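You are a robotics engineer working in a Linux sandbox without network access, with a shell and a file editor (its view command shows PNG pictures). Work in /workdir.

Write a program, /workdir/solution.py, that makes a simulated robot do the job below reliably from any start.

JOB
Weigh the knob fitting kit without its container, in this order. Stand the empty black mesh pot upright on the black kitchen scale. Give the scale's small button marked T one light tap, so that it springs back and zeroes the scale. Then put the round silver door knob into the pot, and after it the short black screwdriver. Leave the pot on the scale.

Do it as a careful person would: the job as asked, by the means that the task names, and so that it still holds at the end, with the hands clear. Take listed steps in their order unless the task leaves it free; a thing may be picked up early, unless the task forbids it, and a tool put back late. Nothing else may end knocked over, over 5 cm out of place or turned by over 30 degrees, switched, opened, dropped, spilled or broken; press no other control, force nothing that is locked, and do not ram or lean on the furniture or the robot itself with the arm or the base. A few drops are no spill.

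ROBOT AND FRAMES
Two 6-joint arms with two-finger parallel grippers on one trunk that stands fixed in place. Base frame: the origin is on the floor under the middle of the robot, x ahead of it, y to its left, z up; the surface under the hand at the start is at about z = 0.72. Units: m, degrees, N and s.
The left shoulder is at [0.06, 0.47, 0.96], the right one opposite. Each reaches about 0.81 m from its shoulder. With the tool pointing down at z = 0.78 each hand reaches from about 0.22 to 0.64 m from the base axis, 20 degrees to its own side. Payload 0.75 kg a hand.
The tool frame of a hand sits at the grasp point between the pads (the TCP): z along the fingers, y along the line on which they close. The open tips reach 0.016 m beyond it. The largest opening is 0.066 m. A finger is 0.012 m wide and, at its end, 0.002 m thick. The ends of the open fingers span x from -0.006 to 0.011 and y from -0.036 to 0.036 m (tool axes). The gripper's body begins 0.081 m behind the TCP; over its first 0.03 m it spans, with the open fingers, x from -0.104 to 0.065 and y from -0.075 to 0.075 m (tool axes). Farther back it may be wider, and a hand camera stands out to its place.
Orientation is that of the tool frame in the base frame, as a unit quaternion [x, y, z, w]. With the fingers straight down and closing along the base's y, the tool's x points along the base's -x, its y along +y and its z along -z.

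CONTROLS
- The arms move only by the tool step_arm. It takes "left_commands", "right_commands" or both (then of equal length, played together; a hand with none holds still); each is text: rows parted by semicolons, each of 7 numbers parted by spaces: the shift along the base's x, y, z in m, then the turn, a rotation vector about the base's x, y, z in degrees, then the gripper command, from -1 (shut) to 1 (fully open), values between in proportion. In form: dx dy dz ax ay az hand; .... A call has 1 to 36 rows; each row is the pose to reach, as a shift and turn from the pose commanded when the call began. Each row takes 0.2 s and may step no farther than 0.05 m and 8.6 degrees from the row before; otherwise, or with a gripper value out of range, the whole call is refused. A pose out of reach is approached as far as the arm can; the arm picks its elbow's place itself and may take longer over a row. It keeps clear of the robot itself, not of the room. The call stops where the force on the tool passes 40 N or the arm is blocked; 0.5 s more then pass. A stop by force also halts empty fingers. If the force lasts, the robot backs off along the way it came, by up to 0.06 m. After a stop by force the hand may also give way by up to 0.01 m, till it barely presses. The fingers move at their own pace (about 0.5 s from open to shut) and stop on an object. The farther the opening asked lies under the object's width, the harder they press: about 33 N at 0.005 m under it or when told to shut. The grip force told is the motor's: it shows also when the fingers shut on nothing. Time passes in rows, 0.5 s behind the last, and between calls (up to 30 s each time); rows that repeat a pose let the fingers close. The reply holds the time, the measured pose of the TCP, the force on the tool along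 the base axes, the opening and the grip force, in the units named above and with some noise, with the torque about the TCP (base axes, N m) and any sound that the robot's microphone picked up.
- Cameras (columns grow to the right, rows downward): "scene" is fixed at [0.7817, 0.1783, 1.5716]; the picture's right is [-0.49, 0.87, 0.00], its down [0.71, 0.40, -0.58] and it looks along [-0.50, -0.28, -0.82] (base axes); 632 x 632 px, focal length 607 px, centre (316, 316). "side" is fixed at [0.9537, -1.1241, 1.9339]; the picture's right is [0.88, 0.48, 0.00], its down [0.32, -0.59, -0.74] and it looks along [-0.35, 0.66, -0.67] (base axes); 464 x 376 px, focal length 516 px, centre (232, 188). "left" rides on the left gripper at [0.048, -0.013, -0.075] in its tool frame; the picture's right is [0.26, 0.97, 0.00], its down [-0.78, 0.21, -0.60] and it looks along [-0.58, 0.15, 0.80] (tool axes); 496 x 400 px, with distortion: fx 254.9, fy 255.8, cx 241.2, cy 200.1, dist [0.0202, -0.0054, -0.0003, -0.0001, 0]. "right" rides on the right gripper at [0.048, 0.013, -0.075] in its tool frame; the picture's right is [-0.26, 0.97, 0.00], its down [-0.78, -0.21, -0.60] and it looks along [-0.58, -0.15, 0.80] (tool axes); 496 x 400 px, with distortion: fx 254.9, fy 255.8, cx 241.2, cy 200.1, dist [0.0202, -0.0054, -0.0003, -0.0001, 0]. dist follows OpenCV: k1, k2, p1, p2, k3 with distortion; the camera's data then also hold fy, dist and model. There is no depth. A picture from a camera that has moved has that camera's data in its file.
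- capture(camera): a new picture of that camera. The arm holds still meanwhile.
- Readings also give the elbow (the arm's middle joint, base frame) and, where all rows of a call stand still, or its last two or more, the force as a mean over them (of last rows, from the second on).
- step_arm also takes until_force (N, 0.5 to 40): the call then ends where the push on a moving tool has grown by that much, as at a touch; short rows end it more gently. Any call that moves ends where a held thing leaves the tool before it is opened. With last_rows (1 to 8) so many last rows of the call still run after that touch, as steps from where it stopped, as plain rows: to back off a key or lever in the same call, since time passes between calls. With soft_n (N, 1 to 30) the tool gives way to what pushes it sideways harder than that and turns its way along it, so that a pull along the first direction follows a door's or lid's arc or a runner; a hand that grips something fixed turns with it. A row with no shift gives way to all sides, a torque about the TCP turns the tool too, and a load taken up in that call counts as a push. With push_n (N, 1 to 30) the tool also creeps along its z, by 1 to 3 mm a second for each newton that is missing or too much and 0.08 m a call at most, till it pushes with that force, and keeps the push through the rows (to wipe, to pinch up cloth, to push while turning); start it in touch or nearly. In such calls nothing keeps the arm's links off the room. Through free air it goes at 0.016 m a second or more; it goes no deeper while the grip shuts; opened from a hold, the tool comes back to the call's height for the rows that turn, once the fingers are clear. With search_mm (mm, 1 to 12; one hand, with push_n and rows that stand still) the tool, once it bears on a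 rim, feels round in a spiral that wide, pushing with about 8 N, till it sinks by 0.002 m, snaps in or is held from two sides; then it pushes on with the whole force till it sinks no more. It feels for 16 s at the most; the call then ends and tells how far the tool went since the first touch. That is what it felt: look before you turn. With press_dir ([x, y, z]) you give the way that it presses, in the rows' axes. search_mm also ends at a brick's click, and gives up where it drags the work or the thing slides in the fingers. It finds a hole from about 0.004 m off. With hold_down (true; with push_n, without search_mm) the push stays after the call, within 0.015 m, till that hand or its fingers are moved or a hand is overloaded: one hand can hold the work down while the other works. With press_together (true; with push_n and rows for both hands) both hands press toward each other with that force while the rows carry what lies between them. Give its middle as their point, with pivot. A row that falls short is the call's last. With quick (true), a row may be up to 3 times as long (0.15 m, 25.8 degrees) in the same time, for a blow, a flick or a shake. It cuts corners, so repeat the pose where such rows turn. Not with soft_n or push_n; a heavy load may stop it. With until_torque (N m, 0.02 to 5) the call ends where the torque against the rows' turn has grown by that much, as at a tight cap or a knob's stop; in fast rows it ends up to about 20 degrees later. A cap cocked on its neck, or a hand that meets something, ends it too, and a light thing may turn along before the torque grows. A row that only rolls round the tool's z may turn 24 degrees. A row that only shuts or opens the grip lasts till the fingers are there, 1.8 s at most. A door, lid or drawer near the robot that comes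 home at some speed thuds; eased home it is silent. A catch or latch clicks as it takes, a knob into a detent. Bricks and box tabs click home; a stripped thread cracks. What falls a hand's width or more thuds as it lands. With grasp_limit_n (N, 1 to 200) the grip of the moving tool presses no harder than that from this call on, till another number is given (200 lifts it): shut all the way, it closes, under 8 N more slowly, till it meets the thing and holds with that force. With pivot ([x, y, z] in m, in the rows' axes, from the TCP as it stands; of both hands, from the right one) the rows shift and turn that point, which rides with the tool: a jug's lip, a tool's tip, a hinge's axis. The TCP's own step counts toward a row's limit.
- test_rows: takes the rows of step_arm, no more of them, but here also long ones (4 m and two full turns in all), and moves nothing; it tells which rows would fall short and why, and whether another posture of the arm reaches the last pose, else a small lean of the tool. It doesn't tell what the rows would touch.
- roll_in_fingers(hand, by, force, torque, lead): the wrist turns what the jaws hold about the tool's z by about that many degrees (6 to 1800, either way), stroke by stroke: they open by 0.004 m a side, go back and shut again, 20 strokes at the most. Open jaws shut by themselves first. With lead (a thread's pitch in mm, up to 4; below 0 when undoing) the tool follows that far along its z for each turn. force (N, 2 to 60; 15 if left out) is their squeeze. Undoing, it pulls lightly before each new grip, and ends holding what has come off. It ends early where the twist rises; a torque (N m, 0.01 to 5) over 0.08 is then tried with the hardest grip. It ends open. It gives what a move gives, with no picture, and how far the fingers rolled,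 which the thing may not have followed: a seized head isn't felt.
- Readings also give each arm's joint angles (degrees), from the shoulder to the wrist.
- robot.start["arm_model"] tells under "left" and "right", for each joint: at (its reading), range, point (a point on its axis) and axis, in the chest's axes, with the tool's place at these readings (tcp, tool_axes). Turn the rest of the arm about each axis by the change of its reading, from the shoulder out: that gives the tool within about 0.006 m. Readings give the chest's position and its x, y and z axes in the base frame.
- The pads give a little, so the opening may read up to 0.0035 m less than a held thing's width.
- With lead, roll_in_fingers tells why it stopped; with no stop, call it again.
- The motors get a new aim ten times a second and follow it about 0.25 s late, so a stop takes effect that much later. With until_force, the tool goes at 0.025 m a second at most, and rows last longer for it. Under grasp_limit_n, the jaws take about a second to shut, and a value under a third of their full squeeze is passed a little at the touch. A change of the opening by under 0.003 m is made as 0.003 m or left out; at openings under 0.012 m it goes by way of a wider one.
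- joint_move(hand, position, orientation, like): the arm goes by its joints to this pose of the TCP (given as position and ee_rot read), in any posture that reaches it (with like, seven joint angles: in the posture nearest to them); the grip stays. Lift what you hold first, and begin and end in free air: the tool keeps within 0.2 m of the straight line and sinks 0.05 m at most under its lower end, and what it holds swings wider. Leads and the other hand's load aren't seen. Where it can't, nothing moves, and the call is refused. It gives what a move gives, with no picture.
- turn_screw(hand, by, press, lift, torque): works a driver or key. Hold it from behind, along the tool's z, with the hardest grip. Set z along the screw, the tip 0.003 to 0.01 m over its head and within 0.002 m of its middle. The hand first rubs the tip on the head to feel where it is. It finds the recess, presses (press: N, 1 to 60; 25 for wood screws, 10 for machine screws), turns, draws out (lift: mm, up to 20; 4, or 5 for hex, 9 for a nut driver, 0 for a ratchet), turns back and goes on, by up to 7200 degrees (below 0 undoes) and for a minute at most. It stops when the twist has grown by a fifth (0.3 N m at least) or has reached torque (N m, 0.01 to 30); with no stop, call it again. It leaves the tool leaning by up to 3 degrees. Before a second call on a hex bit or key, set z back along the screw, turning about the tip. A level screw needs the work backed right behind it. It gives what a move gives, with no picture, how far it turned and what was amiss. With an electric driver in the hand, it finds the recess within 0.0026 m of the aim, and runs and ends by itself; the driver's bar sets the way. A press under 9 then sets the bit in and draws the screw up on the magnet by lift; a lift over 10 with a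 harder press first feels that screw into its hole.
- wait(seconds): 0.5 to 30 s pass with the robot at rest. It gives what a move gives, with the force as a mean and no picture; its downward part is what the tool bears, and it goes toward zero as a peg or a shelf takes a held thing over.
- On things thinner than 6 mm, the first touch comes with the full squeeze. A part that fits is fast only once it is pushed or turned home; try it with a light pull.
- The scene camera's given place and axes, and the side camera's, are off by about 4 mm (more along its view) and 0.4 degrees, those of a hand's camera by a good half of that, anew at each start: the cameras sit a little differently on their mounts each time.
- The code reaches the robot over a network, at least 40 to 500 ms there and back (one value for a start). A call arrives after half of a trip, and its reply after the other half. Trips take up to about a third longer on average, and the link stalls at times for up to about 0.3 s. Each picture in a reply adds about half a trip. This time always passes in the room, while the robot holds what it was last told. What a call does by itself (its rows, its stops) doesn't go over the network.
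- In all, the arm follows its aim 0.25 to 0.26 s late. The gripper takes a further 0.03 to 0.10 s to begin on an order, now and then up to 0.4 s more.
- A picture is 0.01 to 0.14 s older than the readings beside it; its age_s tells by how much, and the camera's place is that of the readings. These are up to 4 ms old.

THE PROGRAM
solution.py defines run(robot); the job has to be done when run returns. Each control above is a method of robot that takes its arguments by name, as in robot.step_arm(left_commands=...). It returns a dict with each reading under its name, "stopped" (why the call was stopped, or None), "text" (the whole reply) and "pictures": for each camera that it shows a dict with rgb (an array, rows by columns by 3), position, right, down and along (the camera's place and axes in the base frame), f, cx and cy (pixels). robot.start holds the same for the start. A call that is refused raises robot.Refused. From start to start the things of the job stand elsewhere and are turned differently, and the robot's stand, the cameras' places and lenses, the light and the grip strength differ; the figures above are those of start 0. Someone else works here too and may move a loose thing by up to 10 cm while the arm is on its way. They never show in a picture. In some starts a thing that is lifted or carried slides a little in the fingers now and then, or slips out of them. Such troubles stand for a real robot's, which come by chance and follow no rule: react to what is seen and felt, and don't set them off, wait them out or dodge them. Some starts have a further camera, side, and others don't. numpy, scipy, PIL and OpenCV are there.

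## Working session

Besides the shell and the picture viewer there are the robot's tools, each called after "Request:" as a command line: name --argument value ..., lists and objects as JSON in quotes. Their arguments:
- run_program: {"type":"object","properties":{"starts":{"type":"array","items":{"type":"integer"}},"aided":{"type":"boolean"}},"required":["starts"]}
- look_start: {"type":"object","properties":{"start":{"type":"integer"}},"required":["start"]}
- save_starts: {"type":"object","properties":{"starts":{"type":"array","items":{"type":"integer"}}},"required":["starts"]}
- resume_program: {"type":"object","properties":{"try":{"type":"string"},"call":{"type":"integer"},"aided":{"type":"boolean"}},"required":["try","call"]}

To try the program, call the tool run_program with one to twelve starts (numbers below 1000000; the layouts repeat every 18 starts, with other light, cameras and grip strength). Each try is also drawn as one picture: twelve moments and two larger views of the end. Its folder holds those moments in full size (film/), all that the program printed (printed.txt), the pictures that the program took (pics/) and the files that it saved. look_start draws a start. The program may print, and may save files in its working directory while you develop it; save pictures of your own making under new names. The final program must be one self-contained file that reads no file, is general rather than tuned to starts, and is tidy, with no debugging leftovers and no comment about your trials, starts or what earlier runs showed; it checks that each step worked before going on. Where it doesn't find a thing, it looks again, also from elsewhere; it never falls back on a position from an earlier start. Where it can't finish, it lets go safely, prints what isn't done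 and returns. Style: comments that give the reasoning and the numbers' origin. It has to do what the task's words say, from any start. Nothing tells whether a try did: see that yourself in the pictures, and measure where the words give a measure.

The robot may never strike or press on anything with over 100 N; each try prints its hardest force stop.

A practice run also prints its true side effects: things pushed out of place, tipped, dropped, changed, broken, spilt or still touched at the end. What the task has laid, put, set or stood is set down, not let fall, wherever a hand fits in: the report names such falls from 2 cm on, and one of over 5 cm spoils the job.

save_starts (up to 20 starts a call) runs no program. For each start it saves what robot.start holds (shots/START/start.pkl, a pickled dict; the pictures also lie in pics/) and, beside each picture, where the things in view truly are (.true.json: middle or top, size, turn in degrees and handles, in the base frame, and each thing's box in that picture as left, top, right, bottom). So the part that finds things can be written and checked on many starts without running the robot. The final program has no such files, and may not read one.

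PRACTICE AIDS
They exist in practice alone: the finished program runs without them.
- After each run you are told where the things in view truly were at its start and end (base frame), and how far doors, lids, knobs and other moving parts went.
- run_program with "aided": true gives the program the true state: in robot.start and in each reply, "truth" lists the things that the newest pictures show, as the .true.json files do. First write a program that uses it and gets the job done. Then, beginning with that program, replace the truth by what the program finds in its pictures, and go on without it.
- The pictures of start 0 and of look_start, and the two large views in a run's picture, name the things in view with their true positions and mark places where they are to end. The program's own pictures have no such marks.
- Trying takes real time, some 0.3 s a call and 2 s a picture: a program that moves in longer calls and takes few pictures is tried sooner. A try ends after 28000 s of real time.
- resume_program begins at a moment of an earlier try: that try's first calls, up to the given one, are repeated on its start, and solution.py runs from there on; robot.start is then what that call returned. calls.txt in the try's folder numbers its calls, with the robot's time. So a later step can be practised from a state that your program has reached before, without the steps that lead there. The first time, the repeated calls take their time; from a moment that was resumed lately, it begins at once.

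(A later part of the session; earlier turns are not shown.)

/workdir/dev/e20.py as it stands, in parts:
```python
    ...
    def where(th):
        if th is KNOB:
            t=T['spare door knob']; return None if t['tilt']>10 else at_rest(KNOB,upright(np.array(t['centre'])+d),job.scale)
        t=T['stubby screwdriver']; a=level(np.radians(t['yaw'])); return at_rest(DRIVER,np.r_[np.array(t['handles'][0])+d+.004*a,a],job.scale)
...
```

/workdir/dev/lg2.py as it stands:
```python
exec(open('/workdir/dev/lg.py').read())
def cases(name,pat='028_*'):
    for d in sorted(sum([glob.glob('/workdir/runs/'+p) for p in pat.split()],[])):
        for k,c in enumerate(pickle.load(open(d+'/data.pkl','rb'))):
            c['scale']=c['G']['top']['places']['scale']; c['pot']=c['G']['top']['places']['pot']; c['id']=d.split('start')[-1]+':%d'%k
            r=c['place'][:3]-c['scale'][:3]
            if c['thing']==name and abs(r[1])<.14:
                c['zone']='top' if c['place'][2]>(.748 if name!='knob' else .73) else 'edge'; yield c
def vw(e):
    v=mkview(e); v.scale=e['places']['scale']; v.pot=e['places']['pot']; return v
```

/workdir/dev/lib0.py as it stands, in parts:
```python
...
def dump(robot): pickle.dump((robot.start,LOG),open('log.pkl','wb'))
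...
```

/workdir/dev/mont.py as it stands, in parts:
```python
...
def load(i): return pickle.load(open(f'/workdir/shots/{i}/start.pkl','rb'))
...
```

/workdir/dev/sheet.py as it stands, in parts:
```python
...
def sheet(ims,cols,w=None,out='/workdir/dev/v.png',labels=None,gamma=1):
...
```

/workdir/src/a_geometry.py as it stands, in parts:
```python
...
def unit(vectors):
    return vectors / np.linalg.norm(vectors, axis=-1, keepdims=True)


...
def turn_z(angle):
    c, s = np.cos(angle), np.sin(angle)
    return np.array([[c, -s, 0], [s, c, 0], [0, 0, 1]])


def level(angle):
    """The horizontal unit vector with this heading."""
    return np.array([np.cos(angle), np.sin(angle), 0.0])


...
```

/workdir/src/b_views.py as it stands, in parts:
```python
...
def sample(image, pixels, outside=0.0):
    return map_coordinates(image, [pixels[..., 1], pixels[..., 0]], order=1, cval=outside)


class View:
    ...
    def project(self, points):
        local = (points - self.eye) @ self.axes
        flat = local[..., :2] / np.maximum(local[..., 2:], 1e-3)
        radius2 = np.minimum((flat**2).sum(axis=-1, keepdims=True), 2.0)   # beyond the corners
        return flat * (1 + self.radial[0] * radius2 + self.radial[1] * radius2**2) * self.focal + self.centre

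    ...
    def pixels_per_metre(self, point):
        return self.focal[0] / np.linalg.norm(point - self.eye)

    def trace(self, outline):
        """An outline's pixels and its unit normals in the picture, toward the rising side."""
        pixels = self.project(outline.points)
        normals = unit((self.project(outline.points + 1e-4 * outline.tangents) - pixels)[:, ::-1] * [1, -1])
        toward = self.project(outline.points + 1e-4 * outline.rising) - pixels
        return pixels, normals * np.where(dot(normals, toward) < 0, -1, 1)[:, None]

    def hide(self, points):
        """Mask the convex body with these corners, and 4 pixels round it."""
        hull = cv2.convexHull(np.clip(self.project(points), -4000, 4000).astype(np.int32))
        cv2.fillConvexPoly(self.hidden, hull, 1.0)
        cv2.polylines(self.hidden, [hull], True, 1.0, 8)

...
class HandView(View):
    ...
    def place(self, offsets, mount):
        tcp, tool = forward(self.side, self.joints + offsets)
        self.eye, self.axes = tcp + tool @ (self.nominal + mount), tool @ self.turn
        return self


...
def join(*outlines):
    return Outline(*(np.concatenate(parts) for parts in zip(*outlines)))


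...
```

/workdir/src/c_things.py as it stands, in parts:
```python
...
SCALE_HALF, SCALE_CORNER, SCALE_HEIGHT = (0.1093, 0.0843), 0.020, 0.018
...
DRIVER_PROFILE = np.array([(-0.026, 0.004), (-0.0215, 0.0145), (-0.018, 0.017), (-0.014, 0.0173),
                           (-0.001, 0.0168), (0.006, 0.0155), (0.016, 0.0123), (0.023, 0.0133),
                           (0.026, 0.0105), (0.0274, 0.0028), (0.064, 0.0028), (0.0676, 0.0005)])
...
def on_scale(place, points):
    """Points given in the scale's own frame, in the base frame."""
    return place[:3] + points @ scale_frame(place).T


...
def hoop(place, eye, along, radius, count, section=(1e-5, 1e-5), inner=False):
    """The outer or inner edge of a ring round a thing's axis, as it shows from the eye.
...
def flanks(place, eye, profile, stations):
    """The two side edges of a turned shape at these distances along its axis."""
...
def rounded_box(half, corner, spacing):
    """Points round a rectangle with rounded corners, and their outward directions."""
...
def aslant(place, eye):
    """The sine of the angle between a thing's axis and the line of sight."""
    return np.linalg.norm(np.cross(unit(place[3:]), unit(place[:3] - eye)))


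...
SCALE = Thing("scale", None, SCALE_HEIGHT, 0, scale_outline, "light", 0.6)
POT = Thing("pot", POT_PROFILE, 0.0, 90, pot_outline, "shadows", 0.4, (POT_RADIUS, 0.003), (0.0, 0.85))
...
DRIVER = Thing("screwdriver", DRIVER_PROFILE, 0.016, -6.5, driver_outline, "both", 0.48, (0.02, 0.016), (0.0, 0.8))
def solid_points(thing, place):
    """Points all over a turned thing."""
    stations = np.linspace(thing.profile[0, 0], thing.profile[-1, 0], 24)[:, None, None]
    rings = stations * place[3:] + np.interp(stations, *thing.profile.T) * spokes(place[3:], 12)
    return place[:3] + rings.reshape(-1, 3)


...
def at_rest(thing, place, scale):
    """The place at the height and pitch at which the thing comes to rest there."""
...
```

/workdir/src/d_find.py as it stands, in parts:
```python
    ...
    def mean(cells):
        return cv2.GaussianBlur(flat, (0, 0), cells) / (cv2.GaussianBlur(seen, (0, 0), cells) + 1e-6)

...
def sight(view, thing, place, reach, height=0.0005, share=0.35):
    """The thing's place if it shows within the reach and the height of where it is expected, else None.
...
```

View /workdir/dev/v.png

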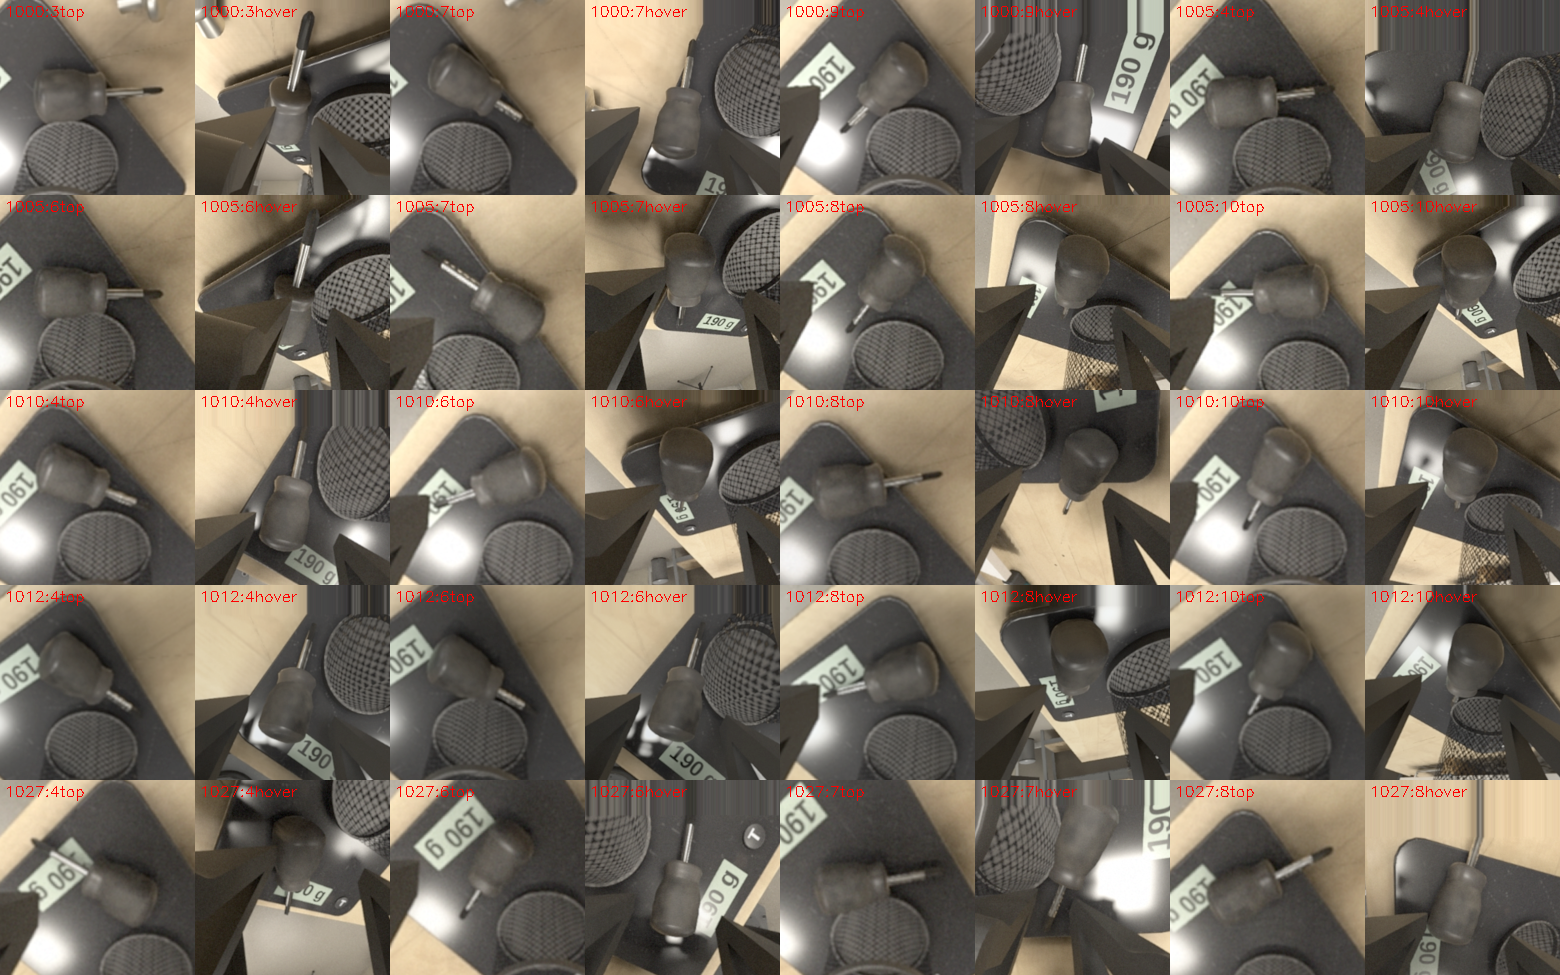

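```bash
cd /workdir && cat > dev/a50.py <<'E'
exec(open('/workdir/dev/lg2.py').read())
from multiprocessing import Pool
def outl(place,eye):
    axis, sine = unit(place[3:]), aslant(place, eye)
    parts=[flanks(place,eye,DRIVER_PROFILE,np.r_[-0.016:0.020:0.003, ST])]
    for along, radius, rounding, way in ((-0.0178, 0.0095, 0.0078, -1), (0.023, 0.0092, 0.004, 1)):
        end = hoop(place, eye, along, radius, 24, (rounding, rounding))
        parts.append(end._replace(shown=way * (end.rising @ axis) > 0.1 * sine))
    return join(*parts)
ST=np.r_[0.031:0.0655:0.002]
VAR=[('shadows',.9,1.),('shadows',.6,1.),('shadows',1.8,1.),('shadows',.9,2.),('light',.5,1.)]
def one(a):
    c,null=a; v=vw(c['G']['top']); p=c['place']; sc=c['scale']
    v.hide(solid_points(POT,c['pot']))
    step=.002; res=[]
    S={}
    for ch in('shadows','light'): S[ch]=np.gradient(cv2.GaussianBlur(v.images[ch],(0,0),1.0)*np.hypot(1,1)/.4)
    span=np.arange(-.02,.0201,step); sh=np.stack(np.meshgrid(span,span,[0.]),-1).reshape(-1,3)
    out=[[] for _ in VAR]
    for x in np.arange(-.12,.121,.04):
      for y in np.arange(-.04,.121,.04):
        for h in np.radians(np.arange(0,360,10)):
            q=at_rest(DRIVER,np.r_[sc[:2]+[x,y],.73,level(h)],sc); o=outl(q,v.eye); n=v.trace(o)[1][o.shown]
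            P=v.project(o.points[o.shown]); J=np.array([v.project(q[:3]+d)-v.project(q[:3]) for d in sh[[0]]*0+np.eye(3)[:2]*1e-3])*1e3
            px=np.rint(P+(sh[:,:2]@J)[:,None]).astype(int); u=np.clip(px[...,0],0,495); w=np.clip(px[...,1],0,399); seen=v.hidden[w,u]==0
            G={ch:(S[ch][0][w,u],S[ch][1][w,u]) for ch in S}
            for k,(ch,full,pen) in enumerate(VAR):
                r,cc=G[ch]; ac=np.abs(cc*n[:,0]+r*n[:,1]); al=np.abs(cc*n[:,1]-r*n[:,0])
                s=(np.clip((ac-pen*al)/full,-.3,1)*seen).sum(1)/np.maximum(seen.sum(1),.8*len(n)); b=s.argmax()
                out[k].append((s[b],np.linalg.norm((q[:3]+sh[b]-p[:3])[:2]),q[3:]@p[3:]))
    r=[]
    for o in out:
        o=np.array(o); t=(o[:,1]<.007)&(o[:,2]>.96); f=(o[:,1]>.015)|(o[:,2]<.85)
        r.append((o[t,0].max() if t.any() else 0,o[f,0].max()))
    return c['id'],c['zone'],r
C=[(c,0) for c in cases('screwdriver')]
R=Pool(2).map(one,C[::2])
for id,z,r in R: print(id,z,' '.join('%.2f/%.2f'%x for x in r))
E
time OMP_NUM_THREADS=1 python3 dev/a50.py
```

```text
1000:2 edge 0.89/0.80 0.92/0.81 0.84/0.73 0.73/0.69 0.89/0.80
1000:4 edge 0.75/0.81 0.77/0.84 0.69/0.76 0.59/0.73 0.74/0.82
1000:6 edge 0.79/0.81 0.81/0.83 0.73/0.77 0.66/0.73 0.78/0.82
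1000:8 edge 0.00/0.76 0.00/0.79 0.00/0.69 0.00/0.66 0.00/0.77
1000:10 edge 0.91/0.77 0.93/0.80 0.85/0.69 0.80/0.66 0.91/0.76
1005:5 edge 0.00/0.79 0.00/0.83 0.00/0.69 0.00/0.68 0.00/0.81
1005:7 top 0.68/0.79 0.72/0.80 0.62/0.72 0.58/0.65 0.66/0.80
1005:9 edge 0.86/0.81 0.88/0.83 0.81/0.73 0.78/0.69 0.85/0.82
1005:11 edge 0.79/0.86 0.82/0.87 0.74/0.79 0.64/0.71 0.79/0.86
1010:5 edge 0.75/0.86 0.79/0.87 0.70/0.76 0.62/0.71 0.76/0.84
1010:7 edge 0.77/0.82 0.80/0.84 0.70/0.74 0.58/0.70 0.76/0.83
1010:9 edge 0.81/0.83 0.82/0.86 0.74/0.76 0.59/0.72 0.80/0.83
1010:11 edge 0.80/0.82 0.84/0.84 0.72/0.75 0.64/0.71 0.79/0.83
1012:5 edge 0.72/0.76 0.75/0.78 0.67/0.70 0.55/0.69 0.70/0.76
1012:7 edge 0.76/0.75 0.79/0.77 0.68/0.69 0.62/0.68 0.75/0.75
1012:9 edge 0.82/0.82 0.84/0.84 0.76/0.73 0.72/0.67 0.80/0.81
1012:11 edge 0.87/0.76 0.88/0.79 0.80/0.70 0.67/0.70 0.85/0.76
1027:5 edge 0.74/0.80 0.76/0.83 0.69/0.74 0.59/0.70 0.73/0.81
1027:7 top 0.76/0.78 0.79/0.80 0.68/0.66 0.62/0.67 0.71/0.78
1027:9 edge 0.92/0.80 0.93/0.82 0.89/0.73 0.79/0.69 0.92/0.80
1027:11 edge 0.78/0.76 0.81/0.78 0.67/0.69 0.56/0.68 0.77/0.77
38:5 edge 0.00/0.78 0.00/0.80 0.00/0.71 0.00/0.67 0.00/0.79
38:7 edge 0.81/0.81 0.84/0.84 0.74/0.73 0.71/0.69 0.80/0.82
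38:9 edge 0.70/0.80 0.76/0.83 0.65/0.72 0.53/0.66 0.69/0.81
38:11 edge 0.80/0.81 0.82/0.84 0.71/0.74 0.65/0.72 0.80/0.82
real	1m25.362s
user	2m33.909s
sys	0m0.485s
```

```bash
cd /workdir && cat > dev/a50.py <<'E'
exec(open('/workdir/dev/lg2.py').read())
from multiprocessing import Pool
def outl(place,eye):
    axis, sine = unit(place[3:]), aslant(place, eye)
    parts=[flanks(place,eye,DRIVER_PROFILE,np.r_[-0.016:0.020:0.003])]
    for along, radius, rounding, way in ((-0.0178, 0.0095, 0.0078, -1), (0.023, 0.0092, 0.004, 1)):
        end = hoop(place, eye, along, radius, 24, (rounding, rounding))
        parts.append(end._replace(shown=way * (end.rising @ axis) > 0.1 * sine))
    H=join(*parts); S=flanks(place,eye,DRIVER_PROFILE,np.r_[0.031:0.051:0.002]); T=flanks(place,eye,DRIVER_PROFILE,np.r_[0.0545:0.0655:0.001])
    return join(H,S,T),np.r_[np.zeros(len(H.points)),np.ones(len(S.points)),2*np.ones(len(T.points))]
def one(c):
    v=vw(c['G']['top']); p=c['place']; sc=c['scale']
    v.hide(solid_points(POT,c['pot']))
    step=.002; L=v.images['shadows']
    r_,c_=np.gradient(cv2.GaussianBlur(L,(0,0),1.0)*np.hypot(1,1)/.4); mag=np.hypot(r_,c_)
    onsc=cv2.fillConvexPoly(np.zeros(L.shape,np.uint8),cv2.convexHull(v.project(on_scale(sc,rounded_box(SCALE_HALF,SCALE_CORNER,.008)[0])).astype(np.int32)),1)>0
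    black=np.median(L[onsc&(v.hidden==0)])
    span=np.arange(-.02,.0201,step); sh=np.stack(np.meshgrid(span,span,[0.]),-1).reshape(-1,3)
    out=[]
    for x in np.arange(-.12,.121,.04):
      for y in np.arange(-.04,.161,.04):
        for h in np.radians(np.arange(0,360,10)):
            q=at_rest(DRIVER,np.r_[sc[:2]+[x,y],.73,level(h)],sc); o,kind=outl(q,v.eye); n=v.trace(o)[1][o.shown]; kind=kind[o.shown]
            J=np.array([v.project(q[:3]+d)-v.project(q[:3]) for d in np.eye(3)[:2]*1e-3])*1e3
            def px(P):
                a=np.rint(v.project(P)+(sh[:,:2]@J)[:,None]).astype(int); return np.clip(a[...,1],0,399),np.clip(a[...,0],0,495)
            i=px(o.points[o.shown]); seen=v.hidden[i]==0; dk=onsc[i]
            ac=c_[i]*n[:,0]+r_[i]*n[:,1]; al=np.abs(c_[i]*n[:,1]-r_[i]*n[:,0])
            ac=np.where(dk,np.where(kind==0,np.abs(ac),-ac),ac); use=seen&np.where(dk,kind!=2,kind!=1)
            e=np.clip((ac-al)/np.where(dk&(kind==0),.9,3.),-.3,1)
            Eh=(e*use*(kind==0)).sum(1)/np.maximum((use&(kind==0)).sum(1),.7*(kind==0).sum()); Es=(e*use*(kind>0)).sum(1)/np.maximum((use&(kind>0)).sum(1),14)
            side=unit(np.cross(q[3:],v.eye-q[:3])); I=q[:3]+np.array([s*q[3:]+t*side for s in np.arange(-.016,.021,.004) for t in(-.009,-.003,.003,.009)])
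            i=px(I); Q=((L[i]<black+7)&(mag[i]<4)).mean(1)
            d=np.linalg.norm((q[:3]+sh-p[:3])[:,:2],axis=1)
            out.append(np.c_[Eh,Es,Q,d,np.full(len(d),q[3:]@p[3:])][(Eh>.25)&(Es>-.1)&(Q>.5)])
    return c['id'],c['zone'],np.concatenate(out)
R=Pool(2).map(one,list(cases('screwdriver'))); pickle.dump(R,open('/tmp/a50.pkl','wb'))
E
cat > dev/a51.py <<'E'
import pickle,numpy as np
R=pickle.load(open('/tmp/a50.pkl','rb'))
F=[lambda h,s,q:(h+s)/2*q,lambda h,s,q:(h+s)/2*q**3,lambda h,s,q:(2*h+s)/3*q**2,lambda h,s,q:np.sqrt(np.maximum(h*s,0))*q**2]
for id,z,o in R:
    t=(o[:,3]<.007)&(o[:,4]>.96); f=(o[:,3]>.015)|(o[:,4]<.85); s=''
    for fn in F:
        v=fn(*o[:,:3].T); s+=' %.2f/%.2f'%(v[t].max() if t.any() else 0,v[f].max() if f.any() else 0)
    print(id,z,s,o[t][v[t].argmax(),:3].round(2) if t.any() else '',o[f][v[f].argmax()].round(2))
E
time OMP_NUM_THREADS=1 python3 dev/a50.py; python3 dev/a51.py
```

```text
1000:2 edge  0.86/0.72 0.86/0.72 0.88/0.62 0.86/0.66 [0.91 0.81 1.  ] [ 0.43  1.    1.    0.09 -0.5 ]
1000:3 top  0.60/0.61 0.60/0.61 0.58/0.53 0.60/0.56 [0.55 0.64 1.  ] [ 0.38  0.84  1.    0.05 -0.73]
1000:4 edge  0.53/0.69 0.50/0.69 0.45/0.61 0.47/0.64 [0.39 0.71 0.95] [0.45 0.92 1.   0.11 0.38]
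1000:5 edge  0.42/0.68 0.42/0.68 0.45/0.59 0.42/0.63 [0.49 0.35 1.  ] [0.43 0.91 1.   0.06 0.26]
1000:6 edge  0.36/0.72 0.34/0.72 0.41/0.62 0.33/0.66 [0.43 0.34 0.92] [0.43 1.   1.   0.11 0.65]
1000:7 top  0.80/0.61 0.80/0.61 0.74/0.52 0.78/0.54 [0.62 0.97 1.  ] [ 0.32  0.91  1.    0.04 -0.18]
1000:8 edge  0.00/0.49 0.00/0.49 0.00/0.43 0.00/0.46  [ 0.32  0.66  1.    0.04 -0.66]
1000:9 top  0.78/0.68 0.78/0.68 0.72/0.63 0.76/0.66 [0.6  0.97 1.  ] [0.52 0.84 1.   0.04 1.  ]
1000:10 edge  0.79/0.59 0.75/0.59 0.72/0.53 0.76/0.56 [0.67 0.94 0.98] [0.43 0.74 1.   0.06 0.13]
1005:4 top  0.83/0.69 0.79/0.69 0.77/0.63 0.80/0.66 [0.73 0.98 0.98] [ 0.49  0.89  1.    0.04 -0.78]
1005:5 edge  0.00/0.72 0.00/0.72 0.00/0.63 0.00/0.66  [0.44 1.   1.   0.05 0.83]
1005:6 top  0.75/0.67 0.74/0.67 0.75/0.66 0.73/0.67 [0.77 0.7  1.  ] [ 0.63  0.71  1.    0.01 -0.74]
1005:7 top  0.72/0.71 0.65/0.71 0.61/0.65 0.65/0.69 [0.52 1.   0.95] [0.53 0.89 1.   0.11 0.21]
1005:8 top  0.68/0.64 0.65/0.61 0.58/0.54 0.61/0.57 [0.43 0.97 0.98] [0.4  0.9  0.98 0.04 0.97]
1005:9 edge  0.74/0.72 0.74/0.72 0.65/0.62 0.69/0.66 [0.53 1.   0.98] [0.44 1.   1.   0.11 0.72]
1005:10 top  0.55/0.50 0.55/0.50 0.59/0.49 0.53/0.49 [0.69 0.41 1.  ] [0.48 0.49 1.   0.14 0.6 ]
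1005:11 edge  0.62/0.68 0.59/0.68 0.53/0.58 0.54/0.61 [0.58 0.69 0.92] [0.47 0.77 1.   0.15 0.42]
1010:4 top  0.84/0.61 0.84/0.58 0.78/0.57 0.82/0.54 [0.67 1.   1.  ] [ 0.37  0.87  0.98  0.03 -0.33]
1010:5 edge  0.73/0.67 0.70/0.67 0.64/0.58 0.68/0.61 [0.51 1.   0.98] [ 0.41  0.91  1.    0.15 -0.05]
1010:6 top  0.58/0.74 0.55/0.73 0.54/0.67 0.56/0.70 [0.52 0.66 0.98] [0.6  0.91 0.98 0.04 0.93]
1010:7 edge  0.70/0.67 0.70/0.67 0.64/0.57 0.67/0.61 [0.52 0.87 1.  ] [ 0.46  0.79  1.    0.13 -0.39]
1010:8 top  0.58/0.63 0.54/0.63 0.48/0.55 0.51/0.58 [0.36 0.8  0.98] [ 0.38  0.88  1.    0.03 -0.76]
1010:9 edge  0.74/0.69 0.67/0.69 0.64/0.59 0.67/0.63 [0.55 1.   0.95] [ 0.41  0.96  1.    0.14 -0.89]
1010:10 top  0.71/0.61 0.71/0.61 0.64/0.53 0.68/0.56 [0.5  0.93 1.  ] [0.38 0.84 1.   0.03 0.96]
1010:11 edge  0.69/0.67 0.69/0.67 0.65/0.58 0.68/0.62 [0.56 0.83 1.  ] [ 0.41  0.93  1.    0.14 -0.2 ]
1012:4 top  0.80/0.55 0.80/0.53 0.74/0.48 0.78/0.50 [0.61 1.   1.  ] [ 0.34  0.79  0.98  0.03 -0.36]
1012:5 edge  0.75/0.67 0.75/0.64 0.69/0.58 0.73/0.62 [0.57 0.94 1.  ] [0.53 0.89 0.95 0.06 0.9 ]
1012:6 top  0.68/0.66 0.68/0.64 0.67/0.57 0.68/0.61 [0.66 0.71 1.  ] [ 0.45  0.9   0.98  0.04 -0.42]
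1012:7 edge  0.76/0.68 0.76/0.68 0.68/0.57 0.72/0.60 [0.52 1.   1.  ] [0.37 0.98 1.   0.06 0.79]
1012:8 top  0.75/0.67 0.75/0.67 0.74/0.60 0.75/0.64 [0.72 0.78 1.  ] [0.46 0.88 1.   0.03 0.97]
1012:9 edge  0.82/0.57 0.78/0.55 0.75/0.55 0.78/0.54 [0.68 1.   0.98] [0.57 0.5  1.   0.16 0.88]
1012:10 top  0.70/0.59 0.67/0.59 0.67/0.51 0.66/0.54 [0.68 0.65 1.  ] [0.47 0.77 0.95 0.03 0.89]
1012:11 edge  0.86/0.63 0.86/0.63 0.82/0.58 0.85/0.61 [0.74 0.99 1.  ] [ 0.47  0.79  1.    0.06 -0.62]
1027:4 top  0.58/0.55 0.55/0.55 0.63/0.62 0.55/0.52 [0.72 0.46 0.98] [0.63 0.43 1.   0.04 0.97]
1027:5 edge  0.74/0.66 0.69/0.66 0.64/0.57 0.67/0.61 [0.55 1.   0.95] [0.39 0.93 1.   0.12 0.93]
1027:6 top  0.66/0.59 0.66/0.59 0.60/0.56 0.64/0.59 [0.48 0.84 1.  ] [0.51 0.67 1.   0.06 0.96]
1027:7 top  0.79/0.61 0.79/0.61 0.72/0.60 0.76/0.61 [0.58 1.   1.  ] [ 0.57  0.66  1.    0.03 -0.65]
1027:8 top  0.66/0.70 0.66/0.68 0.62/0.65 0.65/0.67 [0.52 0.81 1.  ] [ 0.6   0.75  1.    0.03 -0.95]
1027:9 edge  0.62/0.73 0.59/0.73 0.51/0.65 0.54/0.68 [0.35 0.91 0.98] [0.47 1.   1.   0.08 0.57]
1027:10 top  0.78/0.70 0.78/0.70 0.70/0.63 0.75/0.66 [0.56 0.99 1.  ] [ 0.48  0.91  1.    0.04 -0.78]
1027:11 edge  0.66/0.73 0.63/0.73 0.66/0.64 0.64/0.68 [0.66 0.69 0.98] [0.47 1.   1.   0.07 0.94]
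38:4 top  0.64/0.72 0.64/0.70 0.66/0.65 0.64/0.69 [0.69 0.59 1.  ] [0.56 0.84 1.   0.03 0.97]
38:5 edge  0.00/0.67 0.00/0.57 0.00/0.54 0.00/0.57  [0.44 1.   0.92 0.06 0.87]
38:6 top  0.34/0.64 0.34/0.64 0.45/0.58 0.19/0.60 [0.6  0.07 0.98] [0.54 0.66 1.   0.13 0.99]
38:7 edge  0.70/0.69 0.66/0.69 0.60/0.59 0.64/0.61 [0.46 0.97 0.98] [0.38 1.   1.   0.12 0.66]
38:8 top  0.57/0.68 0.49/0.67 0.55/0.57 0.53/0.60 [0.67 0.56 0.92] [0.39 0.92 1.   0.06 0.47]
38:9 edge  0.41/0.70 0.41/0.70 0.49/0.60 0.35/0.64 [0.63 0.19 1.  ] [0.41 1.   1.   0.07 0.73]
38:10 top  0.85/0.66 0.81/0.64 0.79/0.59 0.82/0.58 [0.74 1.   0.98] [ 0.45  0.93  0.95  0.03 -0.2 ]
38:11 edge  0.58/0.68 0.58/0.66 0.55/0.58 0.57/0.61 [0.48 0.68 1.  ] [0.49 0.77 1.   0.14 0.68]
real	3m40.347s
user	6m29.856s
sys	0m0.583s
```

```bash
cd /workdir && cat > dev/a52.py <<'E'
exec(open('/workdir/dev/lg2.py').read())
ims=[];lab=[]
for run in sorted(glob.glob('runs/028_*')):
    D=pickle.load(open(run+'/data.pkl','rb')); S=[c for c in D if c['thing']=='screwdriver']
    for k in (1,3):
      c=S[k]; ref=S[0]
      for cam in('scene','side','left','right'):
        if cam not in c['G']: ims.append(np.zeros((200,200,3),np.uint8)); lab.append(''); continue
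        v=vw(c['G'][cam]); r=vw(ref['G'][cam]); p=c['place']
        a=np.log(cv2.GaussianBlur(v.rgb.astype(np.float32),(0,0),1.2)+10); b=np.log(cv2.GaussianBlur(r.rgb.astype(np.float32),(0,0),1.2)+10)
        d=np.clip(128+300*(a-b-np.median(a-b,axis=(0,1))),0,255).astype(np.uint8)
        s=int(.26*v.pixels_per_metre(p[:3])); ims.append(cv2.getRectSubPix(d,(s,s),tuple(map(float,v.project(p[:3]))))); lab.append(run[-4:]+cam)
sheet(ims,8,190,labels=lab)
E
OMP_NUM_THREADS=1 python3 dev/a52.py
```

```text
(no output)
```

View /workdir/dev/v.png

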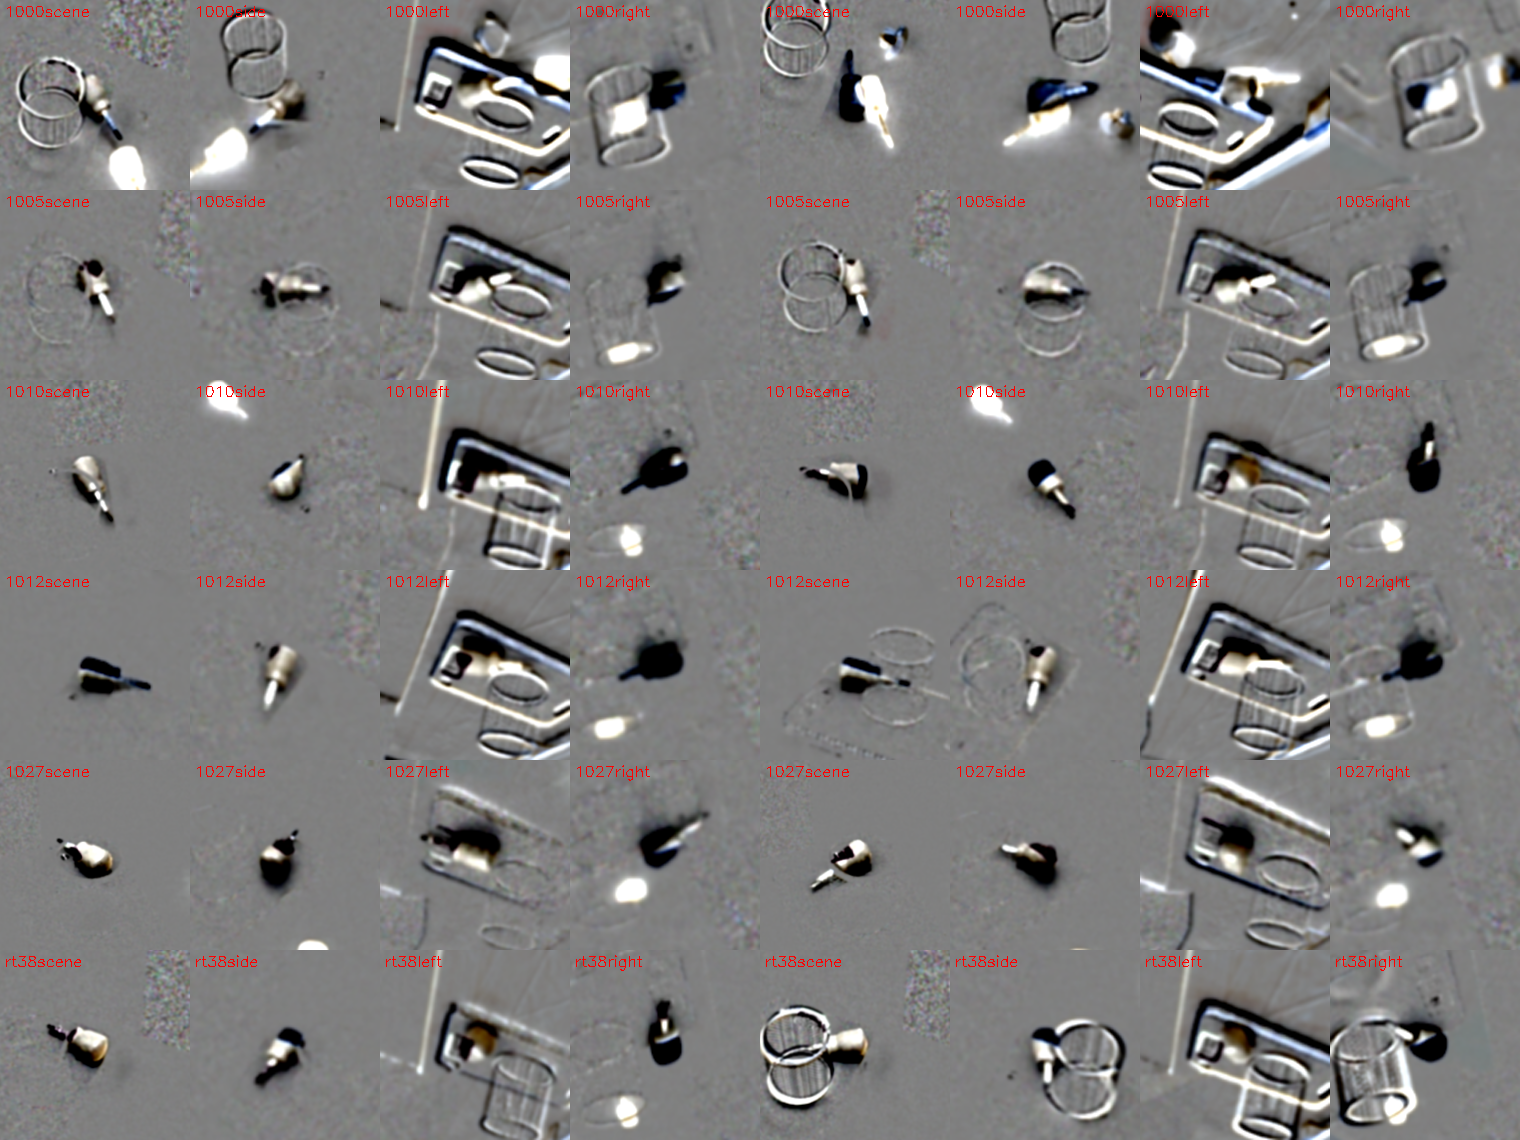

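```bash
cd /workdir && cat > dev/a53.py <<'E'
exec(open('/workdir/dev/lg2.py').read())
from multiprocessing import Pool
def change(view,before):
    now,then=(np.log(cv2.GaussianBlur(v.rgb.astype(np.float32),(0,0),1.0)+10) for v in(view,before))
    ratio=now-then-np.median(now-then,axis=(0,1))
    return np.clip(np.linalg.norm(ratio,axis=2)/.3-.2,0,1)
def region(place,eye,thing):
    """points on a plane facing the eye, weights"""
    ray=unit(place[:3]-eye); u=unit(np.cross(ray,place[3:])); w=np.cross(u,ray)
    rings=(solid_points(thing,place)-place[:3]).reshape(24,12,3)@np.c_[u,w]
    cell=.002; N=48; mask=np.zeros((2*N,2*N),np.uint8)
    for a,b in zip(rings,rings[1:]): cv2.fillConvexPoly(mask,cv2.convexHull(np.rint((np.r_[a,b]/cell+N)*16).astype(np.int32)),1,shift=4)
    near=cv2.dilate(mask,np.ones((7,7)))>0; j,i=np.nonzero(near)
    wt=np.where(mask[j,i]>0,1/mask.sum(),-1/(near.sum()-mask.sum()))
    return place[:3]+cell*((i-N)[:,None]*u+(j-N)[:,None]*w),wt
def best(views,thing,place,reach,step):
    span=np.arange(-reach,reach+step/2,step); sh=np.stack(np.meshgrid(span,span,[0.]),-1).reshape(-1,3); tot=0
    for v in views:
        P,wt=region(place,v.eye,thing); k=3 if step>.003 else 1
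        px=v.project(P[::k])+(v.project(place[:3]+sh)-v.project(place[:3]))[:,None]
        tot=tot+sample(v.change,px)@wt[::k]*k
    return tot.max()/len(views),place+[*sh[tot.argmax()],0,0,0]
def find(views,thing,sc):
    G=[best(views,thing,at_rest(thing,np.r_[sc[:2]+[x,y],.73,level(h)],sc),.016,.004) for x in np.arange(-.126,.13,.036) for y in np.arange(-.036,.15,.036) for h in np.radians(np.arange(0,360,30))]
    G.sort(key=lambda g:-g[0]); out=[]
    for s,p in G[:4]:
        for reach,step,turn in((.008,.002,10),(.004,.001,4),(.002,.001,2)):
            s,p=max((best(views,thing,at_rest(thing,np.r_[p[:3],turn_z(t)@p[3:]],sc),reach,step) for t in np.radians(turn*np.arange(-2,3))),key=lambda g:g[0])
        out.append((s,at_rest(thing,p,sc)))
    return max(out,key=lambda g:g[0])
def one(a):
    c,ref=a; V={}; sc=c['scale']; p=c['place']
    for cam in('scene','side'):
        if cam in c['G']:
            v=vw(c['G'][cam]); r=vw(ref['G'][cam]); seen=sight(r,SCALE,sc,.02)
            if seen is None: continue
            v.eye=v.eye+sc[:3]-seen[:3]; v.change=change(v,r); v.hide(solid_points(DRIVER,ref['place'])); v.change*=1-v.hidden; V[cam]=v
    s='%8s %4s '%(c['id'],c['zone']); t=time.time()
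    for k in(['scene'],['side'],['scene','side']):
        if all(x in V for x in k):
            sco,q=find([V[x] for x in k],DRIVER,sc); d=(q-p)[:3]*1e3
            s+='| %.2f al%4.0f ac%4.0f z%3.0f a%4.0f '%(sco,d@level(np.arctan2(p[4],p[3])),d@level(np.arctan2(p[4],p[3])+np.pi/2),d[2],np.degrees(np.angle(complex(*q[3:5])/complex(*p[3:5]))))
    return s+' %.0fs'%(time.time()-t)
C=list(cases('screwdriver')); refs={}
for run in glob.glob('runs/028_*'): refs[run.split('start')[-1]]=[c for c in pickle.load(open(run+'/data.pkl','rb')) if c['thing']=='screwdriver'][0]
for s in Pool(2).map(one,[(c,refs[c['id'].split(':')[0]]) for c in C if not c['id'].startswith('1000')]): print(s)
E
time OMP_NUM_THREADS=1 python3 dev/a53.py
```

```text
  1005:4  top | 0.50 al  -7 ac  -6 z  0 a -67 | 0.46 al -13 ac  -9 z  0 a-105 | 0.43 al -12 ac  -8 z  0 a  97  4s
  1005:5 edge | 0.47 al  -9 ac  -3 z -6 a 156 | 0.50 al  -8 ac   7 z -6 a  66 | 0.47 al  -6 ac   8 z -5 a  50  4s
  1005:6  top | 0.41 al  19 ac  -2 z  0 a 157 | 0.49 al  -6 ac  -5 z  0 a  87 | 0.40 al  -7 ac  -4 z  0 a  87  4s
  1005:7  top | 0.54 al -16 ac  -1 z-18 a -17 | 0.46 al -15 ac  -3 z-11 a 127 | 0.45 al -19 ac  -4 z-13 a -51  4s
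  1005:8  top | 0.53 al -10 ac  10 z  1 a 105 | 0.46 al  -3 ac  -4 z  0 a -39 | 0.48 al -10 ac   9 z  1 a 103  4s
  1005:9 edge | 0.52 al  13 ac  10 z -0 a 106 | 0.49 al -11 ac   6 z -2 a 106 | 0.47 al  13 ac  11 z -2 a 116  4s
 1005:10  top | 0.54 al -17 ac   5 z  0 a -32 | 0.43 al  -0 ac  23 z  0 a  20 | 0.44 al -17 ac   3 z  0 a -46  5s
 1005:11 edge | 0.53 al  12 ac  11 z -2 a 124 | 0.49 al   2 ac  -4 z -2 a-166 | 0.49 al   9 ac  10 z  0 a 108  4s
  1010:4  top | 0.46 al  20 ac -12 z  0 a-157 | 0.49 al  15 ac  -2 z  0 a 145 | 0.38 al  14 ac  -3 z  0 a 139  4s
  1010:5 edge | 0.52 al  -5 ac  -7 z  2 a -74 | 0.53 al -29 ac  -9 z  2 a -72 | 0.46 al  -8 ac  -6 z  2 a -94  4s
  1010:6  top | 0.49 al -13 ac   7 z  0 a -70 | 0.61 al -13 ac  -0 z  1 a 142 | 0.51 al -13 ac   1 z  1 a 138  4s
  1010:7 edge | 0.57 al  -6 ac  -8 z  2 a -67 | 0.57 al -21 ac  -2 z  0 a -47 | 0.48 al  -7 ac  -5 z  2 a -89  4s
  1010:8  top | 0.53 al  -4 ac -10 z  0 a 115 | 0.62 al  18 ac   1 z  0 a  -1 | 0.35 al  41 ac  -1 z -5 a -17  4s
  1010:9 edge | 0.52 al -15 ac  -7 z  0 a  80 | 0.57 al -24 ac   8 z  0 a 104 | 0.46 al  -9 ac  -0 z  2 a-158  4s
 1010:10  top | 0.51 al  -8 ac   6 z  0 a  82 | 0.59 al  -7 ac -10 z  0 a -74 | 0.48 al -12 ac  -1 z  0 a  94  4s
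 1010:11 edge | 0.55 al  -5 ac  -7 z  2 a -71 | 0.56 al -24 ac  -9 z  2 a -45 | 0.49 al  -7 ac  -6 z  2 a -81  4s
  1012:4  top | 0.51 al -10 ac  -6 z  0 a -99 | 0.43 al  28 ac   5 z  0 a 141 | 0.40 al  -2 ac   4 z  0 a  29  4s
  1012:5 edge | 0.69 al  23 ac  -9 z 15 a   7 | 0.46 al  -1 ac  -4 z  0 a  -3 | 0.55 al  -3 ac  -6 z  0 a -29  4s
  1012:6  top | 0.54 al  -8 ac  -7 z  0 a -95 | 0.42 al  23 ac   9 z  0 a 137 | 0.37 al  -9 ac  -4 z  0 a-103  4s
  1012:7 edge | 0.72 al  22 ac -17 z 16 a   2 | 0.46 al -12 ac   7 z -0 a -92 | 0.55 al   0 ac  -4 z  0 a  -4  4s
  1012:8  top | 0.58 al  -6 ac   7 z  0 a  48 | 0.50 al -13 ac   7 z  0 a -56 | 0.49 al  -6 ac   7 z  0 a  54  4s
  1012:9 edge | 0.66 al  26 ac  11 z 16 a  -3 | 0.48 al  14 ac   6 z -2 a  83 | 0.50 al  12 ac   8 z -2 a  93  5s
 1012:10  top | 0.58 al -17 ac   1 z  1 a 162 | 0.50 al  -5 ac   7 z  0 a  80 | 0.50 al   1 ac  -1 z  0 a  -2  5s
 1012:11 edge | 0.68 al  20 ac -12 z 13 a -24 | 0.43 al -11 ac   6 z -2 a  84 | 0.55 al  -1 ac  -6 z  0 a -24  4s
  1027:4  top | 0.55 al -12 ac  10 z  0 a  64 | 0.57 al -39 ac -15 z  0 a  50 | 0.48 al  -0 ac   1 z  0 a  -0  4s
  1027:5 edge | 0.55 al  15 ac  12 z -2 a  86 | 0.48 al -22 ac   6 z -2 a -40 | 0.49 al   7 ac  -1 z -2 a-158  4s
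  1027:6  top | 0.60 al  -5 ac   7 z  0 a-122 | 0.53 al -29 ac  22 z  0 a -64 | 0.49 al  -4 ac   6 z  0 a  72  4s
  1027:7  top | 0.51 al   2 ac   5 z  0 a 143 | 0.57 al  -1 ac  -1 z  0 a 159 | 0.46 al   1 ac   0 z  0 a 157  4s
  1027:8  top | 0.40 al  11 ac -15 z  0 a   8 | 0.57 al  -4 ac  -7 z  0 a -46 | 0.42 al  -3 ac  -6 z  0 a -54  4s
  1027:9 edge | 0.60 al  -1 ac  -3 z  0 a -26 | 0.55 al  -9 ac   3 z -1 a  90 | 0.50 al  -1 ac  -3 z  0 a -26  4s
 1027:10  top | 0.49 al -17 ac   3 z  0 a  69 | 0.54 al  -1 ac  -4 z  0 a -25 | 0.42 al -17 ac   3 z  0 a  69  4s
 1027:11 edge | 0.55 al  -3 ac   7 z -2 a  64 | 0.55 al -15 ac   5 z -2 a -66 | 0.50 al  -4 ac   8 z -2 a  64  4s
    38:4  top | 0.53 al -14 ac   7 z  0 a 117 | 0.50 al  -2 ac   5 z  0 a  39 | 0.47 al -12 ac   4 z  0 a 119  5s
    38:5 edge | 0.46 al -15 ac   3 z -4 a -48 | 0.56 al   1 ac  -4 z  0 a -22 | 0.47 al  -5 ac  -4 z -4 a -28  5s
    38:6  top | 0.53 al  -6 ac  10 z  0 a  76 | 0.48 al  -2 ac   4 z  0 a  30 | 0.42 al  -6 ac   8 z  0 a  70  4s
    38:7 edge | 0.50 al  -6 ac   6 z  0 a  75 | 0.50 al  -7 ac  -9 z  7 a -81 | 0.48 al  -7 ac   7 z  0 a  73  4s
    38:8  top | 0.45 al  -8 ac   6 z  0 a  95 | 0.53 al  -5 ac  -9 z  0 a -53 | 0.46 al  -6 ac -10 z  0 a -67  4s
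    38:9 edge | 0.52 al  -7 ac   8 z -1 a  90 | 0.48 al  25 ac -22 z 11 a   6 | 0.45 al  -5 ac   7 z -1 a  58  5s
   38:10  top | 0.51 al  -2 ac   6 z  0 a-161 | 0.52 al  -6 ac  -8 z  0 a -79 | 0.40 al  -0 ac   6 z  0 a  19  5s
   38:11 edge | 0.53 al  -5 ac   9 z  0 a  64 | 0.55 al  -9 ac  -5 z  2 a -64 | 0.47 al  -6 ac   7 z  0 a  58  5s
real	1m34.160s
user	3m4.504s
sys	0m0.705s
```

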